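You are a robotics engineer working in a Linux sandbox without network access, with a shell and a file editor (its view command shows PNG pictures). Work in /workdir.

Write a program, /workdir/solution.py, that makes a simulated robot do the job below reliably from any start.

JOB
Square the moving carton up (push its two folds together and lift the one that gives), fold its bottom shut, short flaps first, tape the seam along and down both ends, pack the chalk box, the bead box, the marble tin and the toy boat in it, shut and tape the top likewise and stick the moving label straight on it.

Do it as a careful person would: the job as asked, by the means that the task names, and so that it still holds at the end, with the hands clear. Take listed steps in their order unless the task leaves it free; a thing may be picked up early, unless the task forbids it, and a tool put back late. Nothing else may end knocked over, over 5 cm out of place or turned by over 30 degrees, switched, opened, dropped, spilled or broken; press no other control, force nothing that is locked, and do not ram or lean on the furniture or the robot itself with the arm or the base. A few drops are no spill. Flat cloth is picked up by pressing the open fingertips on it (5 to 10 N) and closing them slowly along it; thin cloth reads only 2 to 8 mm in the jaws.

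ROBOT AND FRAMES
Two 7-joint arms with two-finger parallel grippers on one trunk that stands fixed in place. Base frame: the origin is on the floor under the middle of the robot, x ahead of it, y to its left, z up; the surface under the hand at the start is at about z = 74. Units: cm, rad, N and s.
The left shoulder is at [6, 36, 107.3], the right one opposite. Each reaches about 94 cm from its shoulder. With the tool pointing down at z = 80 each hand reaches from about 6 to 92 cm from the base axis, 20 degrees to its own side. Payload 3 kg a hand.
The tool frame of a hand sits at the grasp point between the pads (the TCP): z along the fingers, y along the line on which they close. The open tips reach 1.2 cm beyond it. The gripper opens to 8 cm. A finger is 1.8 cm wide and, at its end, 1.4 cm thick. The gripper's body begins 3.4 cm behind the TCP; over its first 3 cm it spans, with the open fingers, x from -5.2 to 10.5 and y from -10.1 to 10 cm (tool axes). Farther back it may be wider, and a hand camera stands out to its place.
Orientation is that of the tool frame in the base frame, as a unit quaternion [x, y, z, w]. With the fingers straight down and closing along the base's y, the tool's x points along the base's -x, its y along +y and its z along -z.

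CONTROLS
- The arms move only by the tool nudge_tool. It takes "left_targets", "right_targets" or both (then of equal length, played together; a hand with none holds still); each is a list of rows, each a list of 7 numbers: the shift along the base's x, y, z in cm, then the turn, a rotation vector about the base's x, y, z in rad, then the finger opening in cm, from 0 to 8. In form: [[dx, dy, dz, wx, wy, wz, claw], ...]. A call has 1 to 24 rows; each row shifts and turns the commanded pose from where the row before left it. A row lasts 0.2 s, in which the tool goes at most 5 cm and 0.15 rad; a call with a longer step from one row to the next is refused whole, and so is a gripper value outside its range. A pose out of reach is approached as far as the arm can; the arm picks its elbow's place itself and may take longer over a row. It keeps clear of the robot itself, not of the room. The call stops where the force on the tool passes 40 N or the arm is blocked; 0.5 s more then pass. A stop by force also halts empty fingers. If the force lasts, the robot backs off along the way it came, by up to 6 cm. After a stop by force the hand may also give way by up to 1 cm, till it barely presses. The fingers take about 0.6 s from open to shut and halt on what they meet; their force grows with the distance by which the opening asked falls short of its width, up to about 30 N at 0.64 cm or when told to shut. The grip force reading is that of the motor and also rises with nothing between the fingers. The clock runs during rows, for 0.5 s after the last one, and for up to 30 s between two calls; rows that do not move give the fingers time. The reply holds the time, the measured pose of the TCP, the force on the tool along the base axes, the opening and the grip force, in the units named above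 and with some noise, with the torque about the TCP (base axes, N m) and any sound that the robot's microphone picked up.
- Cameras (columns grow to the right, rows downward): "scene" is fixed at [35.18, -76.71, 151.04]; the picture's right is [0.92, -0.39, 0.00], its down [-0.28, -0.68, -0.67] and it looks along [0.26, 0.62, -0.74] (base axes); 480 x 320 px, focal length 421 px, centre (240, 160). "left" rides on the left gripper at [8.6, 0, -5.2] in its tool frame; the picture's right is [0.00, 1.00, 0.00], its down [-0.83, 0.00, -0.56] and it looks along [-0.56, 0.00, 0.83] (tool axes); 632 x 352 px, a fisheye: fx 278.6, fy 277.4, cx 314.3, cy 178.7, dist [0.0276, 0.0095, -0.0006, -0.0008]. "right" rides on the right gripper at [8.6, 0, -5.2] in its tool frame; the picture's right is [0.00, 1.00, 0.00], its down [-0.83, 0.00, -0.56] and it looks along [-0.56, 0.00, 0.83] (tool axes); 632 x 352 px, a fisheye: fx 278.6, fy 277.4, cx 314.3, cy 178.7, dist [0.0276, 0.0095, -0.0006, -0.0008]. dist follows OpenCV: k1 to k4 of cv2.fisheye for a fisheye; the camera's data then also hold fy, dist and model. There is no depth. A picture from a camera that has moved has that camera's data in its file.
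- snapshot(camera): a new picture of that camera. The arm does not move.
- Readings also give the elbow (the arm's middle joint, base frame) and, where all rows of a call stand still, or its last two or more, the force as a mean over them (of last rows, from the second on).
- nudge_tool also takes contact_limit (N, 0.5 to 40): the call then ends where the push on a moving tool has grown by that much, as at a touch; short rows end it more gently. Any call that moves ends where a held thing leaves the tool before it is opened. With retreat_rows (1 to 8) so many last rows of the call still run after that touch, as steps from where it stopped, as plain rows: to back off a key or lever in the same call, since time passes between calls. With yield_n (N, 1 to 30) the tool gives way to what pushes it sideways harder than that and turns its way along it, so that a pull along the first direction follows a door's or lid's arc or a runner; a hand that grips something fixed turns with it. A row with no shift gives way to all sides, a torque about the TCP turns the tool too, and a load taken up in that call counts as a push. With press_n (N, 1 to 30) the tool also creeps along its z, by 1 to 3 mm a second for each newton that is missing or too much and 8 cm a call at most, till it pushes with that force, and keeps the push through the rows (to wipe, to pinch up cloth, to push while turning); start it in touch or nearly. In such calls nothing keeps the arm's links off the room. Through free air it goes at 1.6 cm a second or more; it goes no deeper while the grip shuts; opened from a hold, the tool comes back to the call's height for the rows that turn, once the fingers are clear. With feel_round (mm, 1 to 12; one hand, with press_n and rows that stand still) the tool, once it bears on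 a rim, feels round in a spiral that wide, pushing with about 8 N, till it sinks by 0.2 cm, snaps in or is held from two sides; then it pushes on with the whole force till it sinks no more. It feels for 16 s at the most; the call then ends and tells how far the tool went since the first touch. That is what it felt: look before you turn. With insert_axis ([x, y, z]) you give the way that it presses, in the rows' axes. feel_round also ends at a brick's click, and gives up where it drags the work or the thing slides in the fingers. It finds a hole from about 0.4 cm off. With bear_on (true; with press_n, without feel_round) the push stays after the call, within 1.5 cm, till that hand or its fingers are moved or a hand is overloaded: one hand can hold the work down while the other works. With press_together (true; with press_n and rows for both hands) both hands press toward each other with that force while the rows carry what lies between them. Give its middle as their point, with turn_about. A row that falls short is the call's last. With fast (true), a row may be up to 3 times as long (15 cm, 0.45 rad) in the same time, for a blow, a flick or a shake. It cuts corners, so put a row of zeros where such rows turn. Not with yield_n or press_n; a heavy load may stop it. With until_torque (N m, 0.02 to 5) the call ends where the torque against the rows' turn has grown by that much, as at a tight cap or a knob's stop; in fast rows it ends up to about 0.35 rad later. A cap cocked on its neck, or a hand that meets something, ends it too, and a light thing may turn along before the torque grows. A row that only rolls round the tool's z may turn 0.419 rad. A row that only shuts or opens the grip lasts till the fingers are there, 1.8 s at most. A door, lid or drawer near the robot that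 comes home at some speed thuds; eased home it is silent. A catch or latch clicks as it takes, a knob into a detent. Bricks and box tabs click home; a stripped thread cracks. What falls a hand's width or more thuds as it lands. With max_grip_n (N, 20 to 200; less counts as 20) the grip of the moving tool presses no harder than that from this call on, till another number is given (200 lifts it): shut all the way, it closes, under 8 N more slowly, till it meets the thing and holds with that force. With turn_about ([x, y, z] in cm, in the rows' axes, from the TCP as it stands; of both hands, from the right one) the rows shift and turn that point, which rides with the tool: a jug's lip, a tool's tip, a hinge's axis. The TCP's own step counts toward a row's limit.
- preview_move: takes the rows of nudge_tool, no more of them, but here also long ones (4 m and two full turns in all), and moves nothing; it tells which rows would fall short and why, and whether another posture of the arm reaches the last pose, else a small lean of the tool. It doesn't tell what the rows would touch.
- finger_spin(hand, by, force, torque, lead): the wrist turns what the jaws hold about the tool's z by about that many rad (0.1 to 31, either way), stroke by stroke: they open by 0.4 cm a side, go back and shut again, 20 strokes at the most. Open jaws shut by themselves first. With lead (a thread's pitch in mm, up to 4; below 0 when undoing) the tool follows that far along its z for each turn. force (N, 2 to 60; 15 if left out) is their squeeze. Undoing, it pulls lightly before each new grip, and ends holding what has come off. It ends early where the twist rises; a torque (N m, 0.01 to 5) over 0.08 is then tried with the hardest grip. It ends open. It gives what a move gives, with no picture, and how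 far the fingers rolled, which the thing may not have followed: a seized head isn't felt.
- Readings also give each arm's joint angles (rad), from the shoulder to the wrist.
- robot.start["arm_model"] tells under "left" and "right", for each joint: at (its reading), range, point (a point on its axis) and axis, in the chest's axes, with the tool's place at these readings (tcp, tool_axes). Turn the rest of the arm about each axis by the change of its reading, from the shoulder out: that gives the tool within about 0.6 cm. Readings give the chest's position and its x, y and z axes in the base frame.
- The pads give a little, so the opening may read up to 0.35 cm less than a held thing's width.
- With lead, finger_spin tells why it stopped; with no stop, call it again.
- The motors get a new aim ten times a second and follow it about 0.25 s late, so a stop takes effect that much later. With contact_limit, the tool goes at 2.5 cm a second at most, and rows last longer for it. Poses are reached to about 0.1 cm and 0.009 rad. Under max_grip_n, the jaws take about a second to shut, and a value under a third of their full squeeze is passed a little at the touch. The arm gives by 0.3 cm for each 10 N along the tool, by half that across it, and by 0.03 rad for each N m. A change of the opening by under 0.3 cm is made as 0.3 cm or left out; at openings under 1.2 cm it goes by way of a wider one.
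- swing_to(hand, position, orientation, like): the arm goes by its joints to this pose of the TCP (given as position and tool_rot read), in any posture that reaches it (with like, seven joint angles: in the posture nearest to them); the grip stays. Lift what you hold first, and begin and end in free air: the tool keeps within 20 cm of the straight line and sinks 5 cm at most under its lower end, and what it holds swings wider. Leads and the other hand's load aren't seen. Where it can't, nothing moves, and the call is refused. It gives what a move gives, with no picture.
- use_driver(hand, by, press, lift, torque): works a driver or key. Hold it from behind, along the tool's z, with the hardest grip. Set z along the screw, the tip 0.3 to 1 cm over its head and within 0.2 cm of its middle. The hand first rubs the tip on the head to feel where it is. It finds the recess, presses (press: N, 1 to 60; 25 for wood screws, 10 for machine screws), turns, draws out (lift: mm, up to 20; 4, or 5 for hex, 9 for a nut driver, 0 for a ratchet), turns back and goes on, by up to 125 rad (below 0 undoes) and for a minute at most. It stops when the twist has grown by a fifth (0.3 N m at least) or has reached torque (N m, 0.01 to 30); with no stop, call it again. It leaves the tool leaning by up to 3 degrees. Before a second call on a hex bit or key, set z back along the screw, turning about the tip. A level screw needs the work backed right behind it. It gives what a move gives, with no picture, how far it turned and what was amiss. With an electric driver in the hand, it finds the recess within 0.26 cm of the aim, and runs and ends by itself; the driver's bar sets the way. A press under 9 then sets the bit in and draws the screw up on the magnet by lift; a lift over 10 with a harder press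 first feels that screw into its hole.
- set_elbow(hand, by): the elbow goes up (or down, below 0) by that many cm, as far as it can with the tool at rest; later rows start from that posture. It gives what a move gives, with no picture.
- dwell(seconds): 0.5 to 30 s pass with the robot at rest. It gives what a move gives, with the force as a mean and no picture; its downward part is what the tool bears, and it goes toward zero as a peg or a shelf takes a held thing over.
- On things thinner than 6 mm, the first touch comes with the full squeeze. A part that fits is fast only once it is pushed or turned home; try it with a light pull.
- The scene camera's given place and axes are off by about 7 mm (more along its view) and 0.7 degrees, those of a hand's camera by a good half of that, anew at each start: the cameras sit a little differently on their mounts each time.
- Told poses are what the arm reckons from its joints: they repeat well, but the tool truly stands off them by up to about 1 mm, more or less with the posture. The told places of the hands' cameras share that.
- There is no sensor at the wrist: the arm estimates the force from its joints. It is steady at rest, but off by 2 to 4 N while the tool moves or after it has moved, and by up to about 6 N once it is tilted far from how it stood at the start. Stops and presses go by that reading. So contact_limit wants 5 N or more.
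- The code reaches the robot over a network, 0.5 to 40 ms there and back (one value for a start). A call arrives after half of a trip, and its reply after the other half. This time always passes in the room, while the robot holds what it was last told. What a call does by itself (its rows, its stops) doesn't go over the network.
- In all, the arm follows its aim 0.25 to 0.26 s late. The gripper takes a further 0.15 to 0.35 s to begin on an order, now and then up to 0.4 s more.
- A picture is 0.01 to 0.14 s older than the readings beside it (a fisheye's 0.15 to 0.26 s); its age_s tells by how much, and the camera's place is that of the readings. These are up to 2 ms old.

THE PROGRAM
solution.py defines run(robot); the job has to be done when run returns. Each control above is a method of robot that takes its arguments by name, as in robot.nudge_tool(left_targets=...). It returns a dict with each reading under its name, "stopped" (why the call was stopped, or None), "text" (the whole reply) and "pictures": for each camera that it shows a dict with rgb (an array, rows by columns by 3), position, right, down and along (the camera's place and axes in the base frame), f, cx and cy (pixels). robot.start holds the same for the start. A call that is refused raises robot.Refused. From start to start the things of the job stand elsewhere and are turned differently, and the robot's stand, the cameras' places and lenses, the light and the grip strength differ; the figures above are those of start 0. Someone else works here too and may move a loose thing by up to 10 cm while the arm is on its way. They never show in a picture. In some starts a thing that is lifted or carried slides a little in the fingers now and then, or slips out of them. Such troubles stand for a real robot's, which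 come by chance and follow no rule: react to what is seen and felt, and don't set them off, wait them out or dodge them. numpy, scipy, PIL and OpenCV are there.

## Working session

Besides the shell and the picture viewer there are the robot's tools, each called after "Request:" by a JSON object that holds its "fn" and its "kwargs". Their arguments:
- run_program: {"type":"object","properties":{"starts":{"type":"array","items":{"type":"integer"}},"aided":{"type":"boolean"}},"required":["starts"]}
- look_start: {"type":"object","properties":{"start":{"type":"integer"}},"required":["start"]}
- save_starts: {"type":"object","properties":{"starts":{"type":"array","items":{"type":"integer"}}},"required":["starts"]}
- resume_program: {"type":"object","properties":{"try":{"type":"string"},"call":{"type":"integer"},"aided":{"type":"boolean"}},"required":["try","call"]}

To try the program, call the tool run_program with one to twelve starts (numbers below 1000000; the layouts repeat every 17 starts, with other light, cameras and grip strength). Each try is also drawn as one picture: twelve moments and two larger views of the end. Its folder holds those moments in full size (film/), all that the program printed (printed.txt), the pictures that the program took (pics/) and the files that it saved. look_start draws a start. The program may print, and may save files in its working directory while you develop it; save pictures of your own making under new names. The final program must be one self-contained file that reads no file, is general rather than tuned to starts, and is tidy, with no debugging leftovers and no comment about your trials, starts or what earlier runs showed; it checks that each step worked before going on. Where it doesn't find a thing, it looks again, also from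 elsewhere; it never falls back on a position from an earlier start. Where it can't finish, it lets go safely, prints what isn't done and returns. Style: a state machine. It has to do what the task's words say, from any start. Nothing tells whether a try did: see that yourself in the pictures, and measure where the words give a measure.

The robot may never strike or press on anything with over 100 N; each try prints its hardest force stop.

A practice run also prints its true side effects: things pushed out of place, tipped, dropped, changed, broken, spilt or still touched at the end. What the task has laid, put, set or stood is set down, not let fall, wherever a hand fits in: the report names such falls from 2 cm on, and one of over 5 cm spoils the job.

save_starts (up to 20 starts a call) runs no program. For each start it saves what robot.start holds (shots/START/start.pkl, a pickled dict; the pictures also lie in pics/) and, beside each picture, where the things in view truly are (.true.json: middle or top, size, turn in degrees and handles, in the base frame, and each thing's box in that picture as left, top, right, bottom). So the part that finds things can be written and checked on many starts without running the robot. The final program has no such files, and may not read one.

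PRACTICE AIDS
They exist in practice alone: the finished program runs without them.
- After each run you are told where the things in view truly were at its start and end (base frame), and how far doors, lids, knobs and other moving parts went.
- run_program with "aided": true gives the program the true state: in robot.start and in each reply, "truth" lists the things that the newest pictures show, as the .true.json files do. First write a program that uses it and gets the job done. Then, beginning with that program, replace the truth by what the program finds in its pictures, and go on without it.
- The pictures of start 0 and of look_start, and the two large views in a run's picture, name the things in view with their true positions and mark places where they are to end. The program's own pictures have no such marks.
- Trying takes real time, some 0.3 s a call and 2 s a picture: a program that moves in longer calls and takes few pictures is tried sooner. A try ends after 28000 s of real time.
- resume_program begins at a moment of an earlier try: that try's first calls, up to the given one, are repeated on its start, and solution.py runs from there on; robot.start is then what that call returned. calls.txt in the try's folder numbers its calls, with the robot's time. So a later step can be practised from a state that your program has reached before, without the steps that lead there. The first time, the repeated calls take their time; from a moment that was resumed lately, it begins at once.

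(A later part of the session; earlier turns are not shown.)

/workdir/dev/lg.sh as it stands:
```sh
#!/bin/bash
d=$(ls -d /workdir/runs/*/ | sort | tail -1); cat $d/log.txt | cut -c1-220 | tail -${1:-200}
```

Request:
{"fn": "run_program", "kwargs": {"starts": [17,18,19,20,21,23,24,25], "aided": true}}

```text
start 17: the program ran to its end; ended at 23 s after 15 calls; force stops 0; side effects: none; picture: runs/042_start17/film.png
truly, at the start (base frame, cm): moving carton middle [61.4, -2.2, 74.2], turned -95.0 degrees; chalk box middle [51.8, 17.0, 76.4], turned -4.0 degrees; moving carton inside top [56.9, -1.8, 81.8], turned -95.0 degrees; bead box middle [72.9, 25.5, 76.8], turned -4.0 degrees; marble tin middle [62.6, 25.2, 76.8], turned -91.0 degrees; toy boat middle [67.3, 16.5, 77.0], turned -5.0 degrees; moving label middle [68.9, -52.4, 82.6], turned -91.0 degrees; moving carton back bottom flap middle [51.1, -16.3, 75.1], turned to 0.0 degrees (shut 90.0, open 0.0); moving carton back wall middle [60.0, -17.2, 75.1], turned to 178.0 degrees (shut 90.0, open 0.0); red tape gun middle [62.2, -35.9, 78.0], turned -1.0 degrees; small yellow play board middle [61.4, 26.6, 74.5], turned -91.0 degrees; moving carton back top flap middle [68.8, -18.0, 75.1], turned to 0.0 degrees (shut 90.0, open 0.0); moving carton front bottom flap middle [52.5, -1.4, 74.2], turned to 0.0 degrees (shut 90.0, open 0.0); moving carton left bottom flap middle [53.3, 2.1, 74.8], turned to 0.0 degrees (shut 90.0, open 0.0); small brown play board middle [62.1, -44.5, 74.5], turned -91.0 degrees; moving carton left wall middle [61.7, 1.3, 74.8], turned to 2.0 degrees (shut 90.0, open 0.0)
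truly, at the end (base frame, cm): moving carton middle [57.0, -2.2, 74.2], turned -91.0 degrees; chalk box middle [51.8, 17.0, 76.4], turned -4.0 degrees; moving carton inside top [52.6, -2.1, 81.8], turned -91.0 degrees; bead box middle [72.9, 25.5, 76.8], turned -4.0 degrees; marble tin middle [62.6, 25.2, 76.8], turned -91.0 degrees; toy boat middle [67.3, 16.5, 77.0], turned -5.0 degrees; moving label middle [68.9, -52.4, 82.6], turned -91.0 degrees; moving carton back wall middle [56.9, -17.1, 75.1], turned to 178.0 degrees (shut 90.0, open 0.0); moving carton back bottom flap middle [48.0, -17.1, 75.1], turned to 0.0 degrees (shut 90.0, open 0.0); moving carton left wall middle [57.0, 1.4, 74.8], turned to 2.0 degrees (shut 90.0, open 0.0); moving carton back top flap middle [65.7, -17.2, 75.1], turned to 0.0 degrees (shut 90.0, open 0.0); moving carton front bottom flap middle [48.1, -2.1, 74.2], turned to 0.1 degrees (shut 90.0, open 0.0); moving carton front top flap middle [65.9, -2.2, 74.2], turned to 0.1 degrees (shut 90.0, open 0.0); moving carton left bottom flap middle [48.6, 1.4, 74.8], turned to 0.0 degrees (shut 90.0, open 0.0); moving carton left top flap middle [65.5, 1.3, 74.8], turned to 0.0 degrees (shut 90.0, open 0.0); red tape gun middle [62.2, -35.9, 78.0], turned -1.0 degrees
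truly, parts that move: moving carton back bottom flap turns from 90 (shut) to 0 (open) degrees: 0 at the start, 0 to 0 on the way, 0 at the end; moving carton back wall turns from 90 (shut) to 0 (open) degrees: 178 at the start, 178 to 178 on the way, 178 at the end; moving carton back top flap turns from 90 (shut) to 0 (open) degrees: 0 at the start, 0 to 0 on the way, 0 at the end; moving carton front bottom flap turns from 90 (shut) to 0 (open) degrees: 0 at the start, 0 to 0.1 on the way, 0.1 at the end; moving carton left bottom flap turns from 90 (shut) to 0 (open) degrees: 0 at the start, 0 to 0 on the way, 0 at the end; moving carton left wall turns from 90 (shut) to 0 (open) degrees: 2 at the start, 2 to 2 on the way, 2 at the end; moving carton left top flap turns from 90 (shut) to 0 (open) degrees: 0 at the start, 0 to 0 on the way, 0 at the end; moving carton front top flap turns from 90 (shut) to 0 (open) degrees: 0 at the start, 0 to 0.1 on the way, 0.1 at the end

start 18: the program ran to its end; ended at 24 s after 15 calls; force stops 0; side effects: none; picture: runs/042_start18/film.png
truly, at the start (base frame, cm): moving carton middle [67.8, -7.1, 74.2], turned -84.0 degrees; chalk box middle [78.0, 14.8, 76.4], turned 77.0 degrees; moving carton inside top [63.4, -7.5, 81.8], turned -84.0 degrees; bead box middle [72.9, 36.9, 76.8], turned 77.0 degrees; marble tin middle [71.6, 26.8, 76.8], turned -10.0 degrees; toy boat middle [80.9, 30.1, 77.0], turned 76.0 degrees; moving label middle [80.7, -58.0, 82.6], turned -90.0 degrees; moving carton back bottom flap middle [60.5, -22.9, 75.1], turned to 0.0 degrees (shut 90.0, open 0.0); moving carton front bottom flap middle [59.0, -8.0, 74.2], turned to 0.0 degrees (shut 90.0, open 0.0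); moving carton left bottom flap middle [59.0, -4.5, 74.8], turned to 0.0 degrees (shut 90.0, open 0.0); moving carton back wall middle [69.4, -22.0, 75.1], turned to 178.0 degrees (shut 90.0, open 0.0); moving carton left wall middle [67.5, -3.6, 74.8], turned to 2.0 degrees (shut 90.0, open 0.0); moving carton back top flap middle [78.2, -21.1, 75.1], turned to 0.0 degrees (shut 90.0, open 0.0); moving carton left top flap middle [75.9, -2.7, 74.8], turned to 0.0 degrees (shut 90.0, open 0.0); moving carton front top flap middle [76.7, -6.2, 74.2], turned to 0.0 degrees (shut 90.0, open 0.0)
truly, at the end (base frame, cm): moving carton middle [64.7, -7.0, 74.2], turned -89.0 degrees; chalk box middle [78.0, 14.8, 76.4], turned 77.0 degrees; moving carton inside top [60.3, -7.1, 81.8], turned -89.0 degrees; bead box middle [72.9, 36.9, 76.8], turned 77.0 degrees; marble tin middle [71.6, 26.8, 76.8], turned -10.0 degrees; toy boat middle [80.9, 30.1, 77.0], turned 76.0 degrees; moving label middle [80.7, -58.0, 82.6], turned -90.0 degrees; moving carton back wall middle [65.1, -21.9, 75.1], turned to 178.0 degrees (shut 90.0, open 0.0); moving carton back bottom flap middle [56.2, -22.1, 75.1], turned to 0.0 degrees (shut 90.0, open 0.0); moving carton left wall middle [64.6, -3.4, 74.8], turned to 2.0 degrees (shut 90.0, open 0.0); moving carton back top flap middle [73.9, -21.7, 75.1], turned to 0.0 degrees (shut 90.0, open 0.0); moving carton front bottom flap middle [55.8, -7.2, 74.2], turned to 0.1 degrees (shut 90.0, open 0.0); moving carton front top flap middle [73.6, -6.7, 74.2], turned to 0.0 degrees (shut 90.0, open 0.0); moving carton left bottom flap middle [56.1, -3.6, 74.8], turned to 0.0 degrees (shut 90.0, open 0.0); moving carton left top flap middle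 [73.1, -3.2, 74.8], turned to 0.0 degrees (shut 90.0, open 0.0); red tape gun middle [73.6, -41.6, 78.0], turned 0.0 degrees
truly, parts that move: moving carton back bottom flap turns from 90 (shut) to 0 (open) degrees: 0 at the start, 0 to 0 on the way, 0 at the end; moving carton front bottom flap turns from 90 (shut) to 0 (open) degrees: 0 at the start, 0 to 0.1 on the way, 0.1 at the end; moving carton left bottom flap turns from 90 (shut) to 0 (open) degrees: 0 at the start, 0 to 0 on the way, 0 at the end; moving carton back wall turns from 90 (shut) to 0 (open) degrees: 178 at the start, 178 to 178 on the way, 178 at the end; moving carton left wall turns from 90 (shut) to 0 (open) degrees: 2 at the start, 2 to 2 on the way, 2 at the end; moving carton back top flap turns from 90 (shut) to 0 (open) degrees: 0 at the start, 0 to 0 on the way, 0 at the end; moving carton left top flap turns from 90 (shut) to 0 (open) degrees: 0 at the start, 0 to 0 on the way, 0 at the end; moving carton front top flap turns from 90 (shut) to 0 (open) degrees: 0 at the start, 0 to 0 on the way, 0 at the end

start 19: the program ran to its end; ended at 22 s after 15 calls; force stops 0; side effects: none; picture: runs/042_start19/film.png
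truly, at the start (base frame, cm): moving carton middle [48.2, 5.6, 74.2], turned -72.0 degrees; chalk box middle [42.5, 29.0, 76.4], turned -4.0 degrees; moving carton inside top [43.9, 4.2, 81.8], turned -72.0 degrees; bead box middle [63.6, 37.4, 76.8], turned -4.0 degrees; marble tin middle [53.4, 37.1, 76.8], turned -91.0 degrees; toy boat middle [58.1, 28.5, 77.0], turned -5.0 degrees; moving label middle [63.1, -44.9, 82.6], turned -87.0 degrees; small yellow play board middle [52.1, 38.6, 74.5], turned -91.0 degrees; moving carton back bottom flap middle [44.4, -11.4, 75.1], turned to 0.0 degrees (shut 90.0, open 0.0); moving carton front bottom flap middle [39.7, 2.8, 74.2], turned to 0.0 degrees (shut 90.0, open 0.0); moving carton left bottom flap middle [39.0, 6.3, 74.8], turned to 0.0 degrees (shut 90.0, open 0.0); moving carton back wall middle [52.8, -8.7, 75.1], turned to 178.0 degrees (shut 90.0, open 0.0); moving carton right bottom flap middle [45.8, -14.6, 74.4], turned to -0.0 degrees (shut 90.0, open 0.0); moving carton left wall middle [47.1, 8.9, 74.8], turned to 2.0 degrees (shut 90.0, open 0.0); moving carton back top flap middle [61.3, -5.9, 75.1], turned to 0.0 degrees (shut 90.0, open 0.0); moving carton front top flap middle [56.6, 8.3, 74.2], turned to 0.0 degrees (shut 90.0, open 0.0)
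truly, at the end (base frame, cm): chalk box middle [42.5, 29.0, 76.4], turned -4.0 degrees; moving carton inside top [41.4, 5.3, 81.8], turned -82.0 degrees; bead box middle [63.6, 37.4, 76.8], turned -4.0 degrees; marble tin middle [53.4, 37.1, 76.8], turned -91.0 degrees; toy boat middle [58.1, 28.5, 77.0], turned -5.0 degrees; moving label middle [63.1, -44.9, 82.6], turned -87.0 degrees; moving carton back wall middle [47.9, -8.9, 75.1], turned to 178.0 degrees (shut 90.0, open 0.0); moving carton back bottom flap middle [39.1, -10.1, 75.1], turned to 0.0 degrees (shut 90.0, open 0.0); moving carton left wall middle [45.4, 9.4, 74.8], turned to 2.0 degrees (shut 90.0, open 0.0); moving carton back top flap middle [56.7, -7.7, 75.1], turned to 0.0 degrees (shut 90.0, open 0.0); moving carton front bottom flap middle [37.1, 4.7, 74.2], turned to 0.1 degrees (shut 90.0, open 0.0); moving carton front top flap middle [54.7, 7.1, 74.2], turned to 0.1 degrees (shut 90.0, open 0.0); moving carton left bottom flap middle [37.0, 8.3, 74.8], turned to 0.0 degrees (shut 90.0, open 0.0); moving carton left top flap middle [53.8, 10.6, 74.8], turned to 0.0 degrees (shut 90.0, open 0.0); red tape gun middle [55.0, -29.0, 78.0], turned 3.0 degrees; small yellow play board middle [52.1, 38.6, 74.5], turned -91.0 degrees
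truly, parts that move: moving carton back bottom flap turns from 90 (shut) to 0 (open) degrees: 0 at the start, 0 to 0 on the way, 0 at the end; moving carton front bottom flap turns from 90 (shut) to 0 (open) degrees: 0 at the start, 0 to 0.1 on the way, 0.1 at the end; moving carton left bottom flap turns from 90 (shut) to 0 (open) degrees: 0 at the start, 0 to 0 on the way, 0 at the end; moving carton back wall turns from 90 (shut) to 0 (open) degrees: 178 at the start, 178 to 178 on the way, 178 at the end; moving carton right bottom flap turns from 90 (shut) to 0 (open) degrees: -0 at the start, -0 to -0 on the way, 0 at the end; moving carton left wall turns from 90 (shut) to 0 (open) degrees: 2 at the start, 2 to 2 on the way, 2 at the end; moving carton back top flap turns from 90 (shut) to 0 (open) degrees: 0 at the start, 0 to 0 on the way, 0 at the end; moving carton front top flap turns from 90 (shut) to 0 (open) degrees: 0 at the start, 0 to 0.1 on the way, 0.1 at the end

start 20: the program ran to its end; ended at 23 s after 15 calls; force stops 0; side effects: none; picture: runs/042_start20/film.png
truly, at the start (base frame, cm): moving carton middle [65.5, 13.1, 74.2], turned -96.0 degrees; chalk box middle [52.5, 32.3, 76.4], turned -3.0 degrees; moving carton inside top [61.1, 13.5, 81.8], turned -96.0 degrees; bead box middle [73.5, 41.0, 76.8], turned -3.0 degrees; marble tin middle [63.3, 40.6, 76.8], turned -90.0 degrees; toy boat middle [68.1, 32.0, 77.0], turned -4.0 degrees; moving label middle [70.0, -37.1, 82.6], turned -92.0 degrees; moving carton back bottom flap middle [55.2, -1.0, 75.1], turned to 0.0 degrees (shut 90.0, open 0.0); moving carton back wall middle [64.1, -1.9, 75.1], turned to 178.0 degrees (shut 90.0, open 0.0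); small yellow play board middle [62.0, 42.0, 74.5], turned -90.0 degrees; red tape gun middle [63.5, -20.5, 78.0], turned -2.0 degrees; moving carton front bottom flap middle [56.7, 13.9, 74.2], turned to 0.0 degrees (shut 90.0, open 0.0); moving carton back top flap middle [72.9, -2.7, 75.1], turned to 0.0 degrees (shut 90.0, open 0.0); moving carton left bottom flap middle [57.4, 17.4, 74.8], turned to 0.0 degrees (shut 90.0, open 0.0); moving carton left wall middle [65.9, 16.6, 74.8], turned to 2.0 degrees (shut 90.0, open 0.0); moving carton front top flap middle [74.4, 12.2, 74.2], turned to 0.0 degrees (shut 90.0, open 0.0)
truly, at the end (base frame, cm): chalk box middle [52.5, 32.3, 76.4], turned -3.0 degrees; moving carton inside top [57.0, 13.3, 81.8], turned -92.0 degrees; bead box middle [73.5, 41.0, 76.8], turned -3.0 degrees; marble tin middle [63.3, 40.6, 76.8], turned -90.0 degrees; toy boat middle [68.1, 32.0, 77.0], turned -4.0 degrees; moving label middle [70.0, -37.1, 82.6], turned -92.0 degrees; moving carton back wall middle [61.1, -1.8, 75.1], turned to 178.0 degrees (shut 90.0, open 0.0); moving carton back bottom flap middle [52.2, -1.6, 75.1], turned to 0.0 degrees (shut 90.0, open 0.0); moving carton left wall middle [61.6, 16.7, 74.8], turned to 2.0 degrees (shut 90.0, open 0.0); moving carton back top flap middle [69.9, -2.1, 75.1], turned to 0.0 degrees (shut 90.0, open 0.0); moving carton front bottom flap middle [52.6, 13.4, 74.2], turned to 0.1 degrees (shut 90.0, open 0.0); moving carton front top flap middle [70.3, 12.9, 74.2], turned to 0.1 degrees (shut 90.0, open 0.0); moving carton left bottom flap middle [53.1, 16.9, 74.8], turned to 0.0 degrees (shut 90.0, open 0.0); moving carton left top flap middle [70.0, 16.4, 74.8], turned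 to 0.0 degrees (shut 90.0, open 0.0); red tape gun middle [63.5, -20.5, 78.0], turned -2.0 degrees; moving carton leaflet middle [93.7, 16.0, 87.3], turned -89.0 degrees
truly, parts that move: moving carton back bottom flap turns from 90 (shut) to 0 (open) degrees: 0 at the start, 0 to 0 on the way, 0 at the end; moving carton back wall turns from 90 (shut) to 0 (open) degrees: 178 at the start, 178 to 178 on the way, 178 at the end; moving carton front bottom flap turns from 90 (shut) to 0 (open) degrees: 0 at the start, 0 to 0.1 on the way, 0.1 at the end; moving carton back top flap turns from 90 (shut) to 0 (open) degrees: 0 at the start, 0 to 0 on the way, 0 at the end; moving carton left bottom flap turns from 90 (shut) to 0 (open) degrees: 0 at the start, 0 to 0 on the way, 0 at the end; moving carton left wall turns from 90 (shut) to 0 (open) degrees: 2 at the start, 2 to 2 on the way, 2 at the end; moving carton front top flap turns from 90 (shut) to 0 (open) degrees: 0 at the start, 0 to 0.1 on the way, 0.1 at the end; moving carton left top flap turns from 90 (shut) to 0 (open) degrees: 0 at the start, 0 to 0 on the way, 0 at the end

start 21: the program ran to its end; ended at 25 s after 15 calls; force stops 0; side effects: none; picture: runs/042_start21/film.png
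truly, at the start (base frame, cm): moving carton middle [56.8, 9.7, 74.2], turned -86.0 degrees; chalk box middle [46.0, 53.0, 76.4], turned -101.0 degrees; moving carton inside top [52.3, 9.4, 81.8], turned -86.0 degrees; bead box middle [51.9, 31.0, 76.8], turned -101.0 degrees; marble tin middle [52.8, 41.2, 76.8], turned 172.0 degrees; toy boat middle [43.7, 37.6, 77.0], turned -102.0 degrees; moving label middle [66.0, -41.4, 82.6], turned -87.0 degrees; moving carton back top flap middle [66.8, -4.6, 75.1], turned to 0.0 degrees (shut 90.0, open 0.0); moving carton back wall middle [57.9, -5.2, 75.1], turned to 178.0 degrees (shut 90.0, open 0.0); small yellow play board middle [54.4, 42.3, 74.5], turned 172.0 degrees; moving carton back bottom flap middle [49.1, -5.9, 75.1], turned to 0.0 degrees (shut 90.0, open 0.0); moving carton front top flap middle [65.7, 10.4, 74.2], turned to 0.0 degrees (shut 90.0, open 0.0); red tape gun middle [58.0, -25.5, 78.0], turned 3.0 degrees; moving carton left top flap middle [65.0, 13.8, 74.8], turned to 0.0 degrees (shut 90.0, open 0.0); moving carton left wall middle [56.5, 13.2, 74.8], turned to 2.0 degrees (shut 90.0, open 0.0); moving carton front bottom flap middle [47.9, 9.0, 74.2], turned to 0.0 degrees (shut 90.0, open 0.0)
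truly, at the end (base frame, cm): moving carton middle [53.5, 9.7, 74.2], turned -89.0 degrees; chalk box middle [46.0, 53.0, 76.4], turned -101.0 degrees; moving carton inside top [49.0, 9.6, 81.8], turned -89.0 degrees; bead box middle [51.9, 31.0, 76.8], turned -101.0 degrees; marble tin middle [52.8, 41.2, 76.8], turned 172.0 degrees; toy boat middle [43.7, 37.6, 77.0], turned -102.0 degrees; moving label middle [66.0, -41.4, 82.6], turned -87.0 degrees; moving carton back wall middle [53.8, -5.3, 75.1], turned to 178.0 degrees (shut 90.0, open 0.0); moving carton back bottom flap middle [45.0, -5.5, 75.1], turned to 0.0 degrees (shut 90.0, open 0.0); moving carton left wall middle [53.4, 13.2, 74.8], turned to 2.0 degrees (shut 90.0, open 0.0); moving carton back top flap middle [62.7, -5.1, 75.1], turned to 0.0 degrees (shut 90.0, open 0.0); moving carton front bottom flap middle [44.6, 9.5, 74.2], turned to 0.1 degrees (shut 90.0, open 0.0); moving carton front top flap middle [62.4, 9.9, 74.2], turned to 0.1 degrees (shut 90.0, open 0.0); moving carton left bottom flap middle [44.9, 13.0, 74.8], turned to 0.0 degrees (shut 90.0, open 0.0); moving carton left top flap middle [61.9, 13.4, 74.8], turned to 0.0 degrees (shut 90.0, open 0.0); red tape gun middle [58.0, -25.5, 78.0], turned 3.0 degrees
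truly, parts that move: moving carton back top flap turns from 90 (shut) to 0 (open) degrees: 0 at the start, 0 to 0 on the way, 0 at the end; moving carton back wall turns from 90 (shut) to 0 (open) degrees: 178 at the start, 178 to 178 on the way, 178 at the end; moving carton back bottom flap turns from 90 (shut) to 0 (open) degrees: 0 at the start, 0 to 0 on the way, 0 at the end; moving carton front top flap turns from 90 (shut) to 0 (open) degrees: 0 at the start, 0 to 0.1 on the way, 0.1 at the end; moving carton left top flap turns from 90 (shut) to 0 (open) degrees: 0 at the start, 0 to 0 on the way, 0 at the end; moving carton left wall turns from 90 (shut) to 0 (open) degrees: 2 at the start, 2 to 2 on the way, 2 at the end; moving carton front bottom flap turns from 90 (shut) to 0 (open) degrees: 0 at the start, 0 to 0.1 on the way, 0.1 at the end; moving carton left bottom flap turns from 90 (shut) to 0 (open) degrees: 0 at the start, 0 to 0 on the way, 0 at the end

start 23: the program ran to its end; ended at 24 s after 15 calls; force stops 0; side effects: none; picture: runs/042_start23/film.png
truly, at the start (base frame, cm): moving carton middle [63.3, 2.5, 74.2], turned -69.0 degrees; chalk box middle [57.5, 22.3, 76.4], turned -3.0 degrees; moving carton inside top [59.1, 0.8, 81.8], turned -69.0 degrees; bead box middle [78.5, 31.0, 76.8], turned -3.0 degrees; marble tin middle [68.3, 30.6, 76.8], turned -90.0 degrees; toy boat middle [73.1, 22.0, 77.0], turned -4.0 degrees; moving label middle [74.2, -50.4, 82.6], turned -92.0 degrees; moving carton back bottom flap middle [60.5, -14.7, 75.1], turned to 0.0 degrees (shut 90.0, open 0.0); red tape gun middle [67.6, -33.8, 78.0], turned -2.0 degrees; moving carton back wall middle [68.7, -11.5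, 75.1], turned to 178.0 degrees (shut 90.0, open 0.0); small yellow play board middle [67.0, 32.0, 74.5], turned -90.0 degrees; small brown play board middle [67.4, -42.3, 74.5], turned -92.0 degrees; moving carton back top flap middle [77.0, -8.3, 75.1], turned to 0.0 degrees (shut 90.0, open 0.0); moving carton front bottom flap middle [55.0, -0.8, 74.2], turned to 0.0 degrees (shut 90.0, open 0.0); moving carton left bottom flap middle [54.1, 2.6, 74.8], turned to 0.0 degrees (shut 90.0, open 0.0); moving carton left wall middle [62.0, 5.7, 74.8], turned to 2.0 degrees (shut 90.0, open 0.0)
truly, at the end (base frame, cm): moving carton middle [60.9, 2.9, 74.2], turned -80.0 degrees; chalk box middle [57.5, 22.3, 76.4], turned -3.0 degrees; moving carton inside top [56.5, 2.1, 81.8], turned -80.0 degrees; bead box middle [78.5, 31.0, 76.8], turned -3.0 degrees; marble tin middle [68.3, 30.6, 76.8], turned -90.0 degrees; toy boat middle [73.1, 22.0, 77.0], turned -4.0 degrees; moving label middle [74.2, -50.4, 82.6], turned -92.0 degrees; moving carton back wall middle [63.5, -11.9, 75.1], turned to 178.0 degrees (shut 90.0, open 0.0); moving carton back bottom flap middle [54.7, -13.4, 75.1], turned to 0.0 degrees (shut 90.0, open 0.0); moving carton left wall middle [60.3, 6.3, 74.8], turned to 2.0 degrees (shut 90.0, open 0.0); moving carton back top flap middle [72.2, -10.4, 75.1], turned to 0.0 degrees (shut 90.0, open 0.0); moving carton front bottom flap middle [52.1, 1.3, 74.2], turned to 0.1 degrees (shut 90.0, open 0.0); moving carton front top flap middle [69.6, 4.4, 74.2], turned to 0.1 degrees (shut 90.0, open 0.0); moving carton left bottom flap middle [51.9, 4.8, 74.8], turned to 0.0 degrees (shut 90.0, open 0.0); moving carton left top flap middle [68.7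, 7.8, 74.8], turned to 0.0 degrees (shut 90.0, open 0.0); red tape gun middle [67.6, -33.8, 78.0], turned -2.0 degrees
truly, parts that move: moving carton back bottom flap turns from 90 (shut) to 0 (open) degrees: 0 at the start, 0 to 0 on the way, 0 at the end; moving carton back wall turns from 90 (shut) to 0 (open) degrees: 178 at the start, 178 to 178 on the way, 178 at the end; moving carton back top flap turns from 90 (shut) to 0 (open) degrees: 0 at the start, 0 to 0 on the way, 0 at the end; moving carton front bottom flap turns from 90 (shut) to 0 (open) degrees: 0 at the start, 0 to 0.1 on the way, 0.1 at the end; moving carton left bottom flap turns from 90 (shut) to 0 (open) degrees: 0 at the start, 0 to 0 on the way, 0 at the end; moving carton left wall turns from 90 (shut) to 0 (open) degrees: 2 at the start, 2 to 2 on the way, 2 at the end; moving carton left top flap turns from 90 (shut) to 0 (open) degrees: 0 at the start, 0 to 0 on the way, 0 at the end; moving carton front top flap turns from 90 (shut) to 0 (open) degrees: 0 at the start, 0 to 0.1 on the way, 0.1 at the end

start 24: the program ran to its end; ended at 24 s after 15 calls; force stops 0; side effects: none; picture: runs/042_start24/film.png
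truly, at the start (base frame, cm): moving carton middle [47.8, 3.0, 74.2], turned -80.0 degrees; chalk box middle [63.6, 28.8, 76.4], turned 96.0 degrees; moving carton inside top [43.4, 2.3, 81.8], turned -80.0 degrees; bead box middle [51.7, 48.1, 76.8], turned 96.0 degrees; marble tin middle [53.7, 38.1, 76.8], turned 9.0 degrees; toy boat middle [61.4, 44.3, 77.0], turned 95.0 degrees; moving label middle [59.0, -47.7, 82.6], turned -88.0 degrees; small yellow play board middle [52.5, 36.6, 74.5], turned 9.0 degrees; moving carton back wall middle [50.4, -11.7, 75.1], turned to 178.0 degrees (shut 90.0, open 0.0); moving carton back bottom flap middle [41.6, -13.2, 75.1], turned to 0.0 degrees (shut 90.0, open 0.0); moving carton back top flap middle [59.1, -10.2, 75.1], turned to 0.0 degrees (shut 90.0, open 0.0); moving carton left wall middle [47.2, 6.5, 74.8], turned to 2.0 degrees (shut 90.0, open 0.0); moving carton front bottom flap middle [39.1, 1.5, 74.2], turned to 0.0 degrees (shut 90.0, open 0.0); moving carton right bottom flap middle [42.6, -16.6, 74.4], turned to -0.0 degrees (shut 90.0, open 0.0); moving carton left bottom flap middle [38.8, 5.1, 74.8], turned to 0.0 degrees (shut 90.0, open 0.0); moving carton front top flap middle [56.6, 4.6, 74.2], turned to 0.0 degrees (shut 90.0, open 0.0)
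truly, at the end (base frame, cm): chalk box middle [63.6, 28.8, 76.4], turned 96.0 degrees; moving carton inside top [40.7, 3.1, 81.8], turned -89.0 degrees; bead box middle [51.7, 48.1, 76.8], turned 96.0 degrees; marble tin middle [53.7, 38.1, 76.8], turned 9.0 degrees; toy boat middle [61.4, 44.3, 77.0], turned 95.0 degrees; moving label middle [59.0, -47.7, 82.6], turned -88.0 degrees; moving carton back wall middle [45.5, -11.8, 75.1], turned to 178.0 degrees (shut 90.0, open 0.0); moving carton back bottom flap middle [36.6, -12.0, 75.1], turned to 0.0 degrees (shut 90.0, open 0.0); moving carton back top flap middle [54.4, -11.6, 75.1], turned to 0.0 degrees (shut 90.0, open 0.0); moving carton left wall middle [45.1, 6.7, 74.8], turned to 2.0 degrees (shut 90.0, open 0.0); moving carton right wall middle [45.6, -15.3, 74.4], turned to 2.0 degrees (shut 90.0, open 0.0); moving carton front bottom flap middle [36.3, 3.0, 74.2], turned to 0.1 degrees (shut 90.0, open 0.0); moving carton front top flap middle [54.1, 3.4, 74.2], turned to 0.1 degrees (shut 90.0, open 0.0); moving carton left bottom flap middle [36.6, 6.5, 74.8], turned to 0.0 degrees (shut 90.0, open 0.0); moving carton left top flap middle [53.6, 6.9, 74.8], turned to 0.0 degrees (shut 90.0, open 0.0); moving carton right bottom flap middle [37.1, -15.5, 74.4], turned to 0.0 degrees (shut 90.0, open 0.0)
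truly, parts that move: moving carton back wall turns from 90 (shut) to 0 (open) degrees: 178 at the start, 178 to 178 on the way, 178 at the end; moving carton back bottom flap turns from 90 (shut) to 0 (open) degrees: 0 at the start, 0 to 0 on the way, 0 at the end; moving carton back top flap turns from 90 (shut) to 0 (open) degrees: 0 at the start, 0 to 0 on the way, 0 at the end; moving carton left wall turns from 90 (shut) to 0 (open) degrees: 2 at the start, 2 to 2 on the way, 2 at the end; moving carton front bottom flap turns from 90 (shut) to 0 (open) degrees: 0 at the start, 0 to 0.1 on the way, 0.1 at the end; moving carton right bottom flap turns from 90 (shut) to 0 (open) degrees: -0 at the start, -0 to -0 on the way, 0 at the end; moving carton left bottom flap turns from 90 (shut) to 0 (open) degrees: 0 at the start, 0 to 0 on the way, 0 at the end; moving carton front top flap turns from 90 (shut) to 0 (open) degrees: 0 at the start, 0 to 0.1 on the way, 0.1 at the end

start 25: the program ran to its end; ended at 22 s after 15 calls; force stops 0; side effects: none; picture: runs/042_start25/film.png
truly, at the start (base frame, cm): moving carton middle [71.0, -7.5, 74.2], turned -90.0 degrees; chalk box middle [83.8, 19.6, 76.4], turned 84.0 degrees; moving carton inside top [66.5, -7.5, 81.8], turned -90.0 degrees; bead box middle [76.2, 41.0, 76.8], turned 84.0 degrees; marble tin middle [76.1, 30.8, 76.8], turned -3.0 degrees; toy boat middle [84.9, 35.1, 77.0], turned 83.0 degrees; moving label middle [79.0, -59.8, 82.6], turned -90.0 degrees; small yellow play board middle [74.6, 29.6, 74.5], turned -3.0 degrees; moving carton back bottom flap middle [62.1, -22.5, 75.1], turned to 0.0 degrees (shut 90.0, open 0.0); moving carton back wall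 middle [71.0, -22.5, 75.1], turned to 178.0 degrees (shut 90.0, open 0.0); moving carton front bottom flap middle [62.1, -7.5, 74.2], turned to 0.0 degrees (shut 90.0, open 0.0); moving carton left bottom flap middle [62.5, -4.0, 74.8], turned to 0.0 degrees (shut 90.0, open 0.0); moving carton left wall middle [71.0, -4.0, 74.8], turned to 2.0 degrees (shut 90.0, open 0.0); moving carton back top flap middle [79.9, -22.5, 75.1], turned to 0.0 degrees (shut 90.0, open 0.0); moving carton front top flap middle [79.9, -7.5, 74.2], turned to 0.0 degrees (shut 90.0, open 0.0); moving carton left top flap middle [79.5, -4.0, 74.8], turned to 0.0 degrees (shut 90.0, open 0.0)
truly, at the end (base frame, cm): moving carton middle [67.2, -7.5, 74.2], turned -90.0 degrees; chalk box middle [83.8, 19.6, 76.4], turned 84.0 degrees; moving carton inside top [62.7, -7.5, 81.8], turned -90.0 degrees; bead box middle [76.2, 41.0, 76.8], turned 84.0 degrees; marble tin middle [76.1, 30.8, 76.8], turned -3.0 degrees; toy boat middle [84.9, 35.1, 77.0], turned 83.0 degrees; moving label middle [79.0, -59.8, 82.6], turned -90.0 degrees; moving carton back wall middle [67.3, -22.5, 75.1], turned to 178.0 degrees (shut 90.0, open 0.0); moving carton back bottom flap middle [58.4, -22.6, 75.1], turned to 0.0 degrees (shut 90.0, open 0.0); moving carton left wall middle [67.1, -4.0, 74.8], turned to 2.0 degrees (shut 90.0, open 0.0); moving carton back top flap middle [76.2, -22.4, 75.1], turned to 0.0 degrees (shut 90.0, open 0.0); moving carton front bottom flap middle [58.3, -7.6, 74.2], turned to 0.1 degrees (shut 90.0, open 0.0); moving carton front top flap middle [76.0, -7.4, 74.2], turned to 0.0 degrees (shut 90.0, open 0.0); moving carton left bottom flap middle [58.6, -4.1, 74.8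], turned to 0.0 degrees (shut 90.0, open 0.0); moving carton left top flap middle [75.6, -3.9, 74.8], turned to 0.0 degrees (shut 90.0, open 0.0); red tape gun middle [71.9, -43.5, 78.0], turned 0.0 degrees
truly, parts that move: moving carton back bottom flap turns from 90 (shut) to 0 (open) degrees: 0 at the start, 0 to 0 on the way, 0 at the end; moving carton back wall turns from 90 (shut) to 0 (open) degrees: 178 at the start, 178 to 178 on the way, 178 at the end; moving carton front bottom flap turns from 90 (shut) to 0 (open) degrees: 0 at the start, 0 to 0.1 on the way, 0.1 at the end; moving carton left bottom flap turns from 90 (shut) to 0 (open) degrees: 0 at the start, 0 to 0 on the way, 0 at the end; moving carton left wall turns from 90 (shut) to 0 (open) degrees: 2 at the start, 2 to 2 on the way, 2 at the end; moving carton back top flap turns from 90 (shut) to 0 (open) degrees: 0 at the start, 0 to 0 on the way, 0 at the end; moving carton front top flap turns from 90 (shut) to 0 (open) degrees: 0 at the start, 0 to 0 on the way, 0 at the end; moving carton left top flap turns from 90 (shut) to 0 (open) degrees: 0 at the start, 0 to 0 on the way, 0 at the end
```

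```bash
cd /workdir; for d in $(ls -d runs/* | tail -8); do echo $d $(stat -c %y $d/solution.py | cut -c12-19) $(stat -c %y $d/log.txt | cut -c12-19); tail -7 $d/log.txt | grep -v "^#.*\[1[0-9][0-9]" | cut -c1-120 | grep -E "A |wanted|75\.|REF"; done; dev/lg.sh
```

```text
runs/042_start17 02:15:29 02:16:04
   A bbf=0 btf=0 bw=178 fbf=0 ftf=0 lbf=0 ltf=0 lw=2 ([57.0, -2.2, 74.2], -91.0, 0)
wanted [56.7 -2.2 74. ] -90.0
runs/042_start18 02:14:43 02:15:21
   A bbf=0 btf=0 bw=178 fbf=0 ftf=0 lbf=0 ltf=0 lw=2 ([64.7, -7.0, 74.2], -89.0, 0)
wanted [64.6 -7.1 74. ] -90.0
runs/042_start19 02:15:30 02:16:03
   A bbf=0 btf=0 bw=178 fbf=0 ftf=0 lbf=0 ltf=0 lw=2 rbf=0 ([48.2, 5.6, 74.2], -72.0, 0)
wanted [45.7  5.9 74. ] -84.0
runs/042_start20 02:14:45 02:15:21
   A bbf=0 btf=0 bw=178 fbf=0 ftf=0 lbf=0 ltf=0 lw=2 ([65.5, 13.1, 74.2], -96.0, 0)
wanted [60.7 13.1 74. ] -90.0
runs/042_start21 02:14:45 02:15:25
   A bbf=0 btf=0 bw=178 fbf=0 ftf=0 lbf=0 ltf=0 lw=2 ([53.5, 9.7, 74.2], -89.0, 0)
wanted [53.3  9.7 74. ] -90.0
runs/042_start23 02:15:29 02:16:04
   A bbf=0 btf=0 bw=178 fbf=0 ftf=0 lbf=0 ltf=0 lw=2 ([60.9, 2.9, 74.2], -80.0, 0)
wanted [60.8  2.9 74. ] -81.0
runs/042_start24 02:14:45 02:15:22
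   A bbf=0 btf=0 bw=178 fbf=0 ftf=0 lbf=0 ltf=0 lw=2 rbf=0 ([47.8, 3.0, 74.2], -80.0, 0)
wanted [45.1  3.1 74. ] -90.0
runs/042_start25 02:15:29 02:16:01
   A bbf=0 btf=0 bw=178 fbf=0 ftf=0 lbf=0 ltf=0 lw=2 ([67.2, -7.5, 74.2], -90.0, 0)
wanted [67.  -7.5 74. ] -90.0
#1 3s sw L[53.5 31.2 116.8] F[-0.4 -1.9 0.1] o8.0 q[-1.0 -0.2 1.1 1.9 -0.3 1.6 0.3] 
#2 5s sw L[42.0 25.0 112.1] F[-0.6 -1.3 -0.5] o8.0 q[-1.7 0.8 2.2 2.3 -0.5 1.5 0.8] 
#3 8s sw R[54.4 -15.7 101.9] F[-0.4 0.3 -0.3] o8.0 q[-0.8 0.3 1.2 2.0 -0.2 1.3 0.4] 
#4 10s sw R[42.0 -25.0 112.0] F[1.2 1.0 -2.8] o8.0 q[-1.7 0.8 2.2 2.3 -0.4 1.6 0.8] 
#7 13s L[60.0 22.0 111.9] F[-0.1 -2.9 1.1] o8.0 q[-0.9 0.6 1.6 1.8 -0.9 1.7 -0.7] R[60.0 -21.9 112.0] F[-1.7 -0.1 -0.5] o8.0 q[-0.9 0.7 1.6 1.8 -0.9 1.7 -0.7] 
   A bbf=0 btf=0 bw=178 fbf=0 lbf=0 lw=2 ([71.0, -7.5, 74.2], -90.0, 0)
#10 16s L[51.9 37.9 111.9] F[-0.3 -1.0 1.4] o8.0 q[-1.7 1.0 2.0 2.2 -0.9 1.6 -0.9] R[71.1 -15.0 89.2] F[-1.0 0.6 -1.2] o8.0 q[-0.5 1.0 1.0 1.6 -0.9 1.1 0.8] 
#11 17s R[71.1 -14.9 77.3] F[0.1 -0.9 -1.3] o8.0 q[-0.4 1.1 0.9 1.6 -1.0 1.0 0.8] 
#12 19s R[71.2 -14.9 76.5] F[-2.5 -0.8 14.2] o8.0 q[-0.4 1.1 0.9 1.5 -1.0 1.0 0.8] 
#13 21s R[67.4 -14.9 76.5] F[6.5 -0.5 13.1] o8.0 q[-0.4 1.1 0.9 1.7 -1.0 0.9 0.9] 
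#14 22s R[67.1 -15.0 100.2] F[-0.3 0.0 -2.1] o8.0 q[-0.6 0.8 1.2 1.7 -0.7 1.2 0.8] 
   A bbf=0 btf=0 bw=178 fbf=0 ftf=0 lbf=0 ltf=0 lw=2 ([67.2, -7.5, 74.2], -90.0, 0)
wanted [67.  -7.5 74. ] -90.0
```

```bash
cd /workdir; ls; ls src dev runs | head -120; cat src/a_geom.py
```

```text
__pycache__
dev
pics
runs
shots
solution.py
src
start0
tmp
dev:
base.py
e1.py
e2.py
g.py
lay.py
lg.sh
mk.sh
mont.py
r3.py
r4.py
r5.py
r6.py
reach1.py
reach2.py
t1.py
tools.py

runs:
002_start1
003_start0
004_start0
005_start0
006_start5
007_start5
008_start5
009_start5
010_start5
011_start5
012_start5
013_start5
014_start5
015_start5
016_start5
017_start5
018_start5
019_start5
020_start5
021_start5
022_start5
023_start5
024_start5
025_start5
026_start5
027_start5
028_start5
029_start5
030_start5
031_start5
032_start5
033_start5
034_start5
035_start5
036_start5
037_start5
038_start5
039_start5
040_start5
041_start5
042_start17
042_start18
042_start19
042_start20
042_start21
042_start23
042_start24
042_start25

src:
a_geom.py
b_kin.py
c_arms.py
z_dev.py
"""Squares up a moving carton, tapes its bottom, packs four toys, tapes its top and labels it.

Lengths are in cm and angles in degrees, joint angles in rad. A pose is a pair (position, rotation matrix).
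"""
import cv2
import numpy as np
from scipy.optimize import least_squares
from scipy.sparse import coo_matrix
from scipy.sparse.csgraph import dijkstra
from scipy.spatial import cKDTree
from scipy.spatial.transform import Rotation

LEFT, RIGHT = "left", "right"
HANDS = (LEFT, RIGHT)
UP = np.array([0.0, 0.0, 1.0])
TABLE = 74.0


class Trouble(Exception):
    """A step did not work."""


# ---------------------------------------------------------------- geometry

def vec(*values):
    return np.array(values, float)


def unit(v):
    return np.asarray(v, float) / np.linalg.norm(v)


def sin(degrees):
    return np.sin(np.radians(degrees))


def cos(degrees):
    return np.cos(np.radians(degrees))


def heading(degrees):
    return vec(cos(degrees), sin(degrees), 0)


def bearing(v):
    return np.degrees(np.arctan2(v[1], v[0]))


def wrap(degrees, period=360):
    return (degrees + period / 2) % period - period / 2


def turn(axis, degrees):
    return Rotation.from_rotvec(unit(axis) * np.radians(degrees)).as_matrix()


def tool(fingers, camera):
    """Orientation of a hand whose fingers point one way and whose camera stands out the other way."""
    z = unit(fingers)
    x = unit(camera - z * np.dot(camera, z))
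    return np.column_stack([x, np.cross(z, x), z])


def leaning(camera, degrees=0.0):
    """Fingers down, camera toward a level direction, the wrist leaning toward the camera's side."""
    return tool(-UP * cos(degrees) - camera * sin(degrees), camera)


class Place:
    """A level frame: a along its heading, b to the left of that, z above the table."""

    def __init__(self, x, y, yaw):
        self.x, self.y, self.yaw = float(x), float(y), float(yaw)
        self.a, self.b = heading(yaw), heading(yaw + 90)

    def __call__(self, a=0.0, b=0.0, z=0.0):
        return vec(self.x, self.y, TABLE + z) + a * self.a + b * self.b

    def local(self, point):
        d = point - self()
        return np.stack([d @ self.a, d @ self.b, d[..., 2]], -1)

    def moved(self, a=0.0, b=0.0, yaw=0.0):
        return Place(*self(a, b)[:2], self.yaw + yaw)

    def facing(self, yaw, period=180):
        """The same place with the one of its equivalent headings that is nearest to yaw."""
        return Place(self.x, self.y, yaw + wrap(self.yaw - yaw, period))


def between(first, second, share):
    swing = Rotation.from_matrix(second[1] @ first[1].T).as_rotvec()
    return first[0] + (second[0] - first[0]) * share, Rotation.from_rotvec(swing * share).as_matrix() @ first[1]


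def dense(poses, step, angle):
    out = [poses[0][:2]]
    for first, second in zip(poses, poses[1:]):
        swing = Rotation.from_matrix(second[1] @ first[1].T).magnitude()
        n = max(1, int(np.ceil(max(np.linalg.norm(second[0] - first[0]) / step, swing / angle))))
        out += [between(first, second, i / n) for i in range(1, n + 1)]
    return out
```

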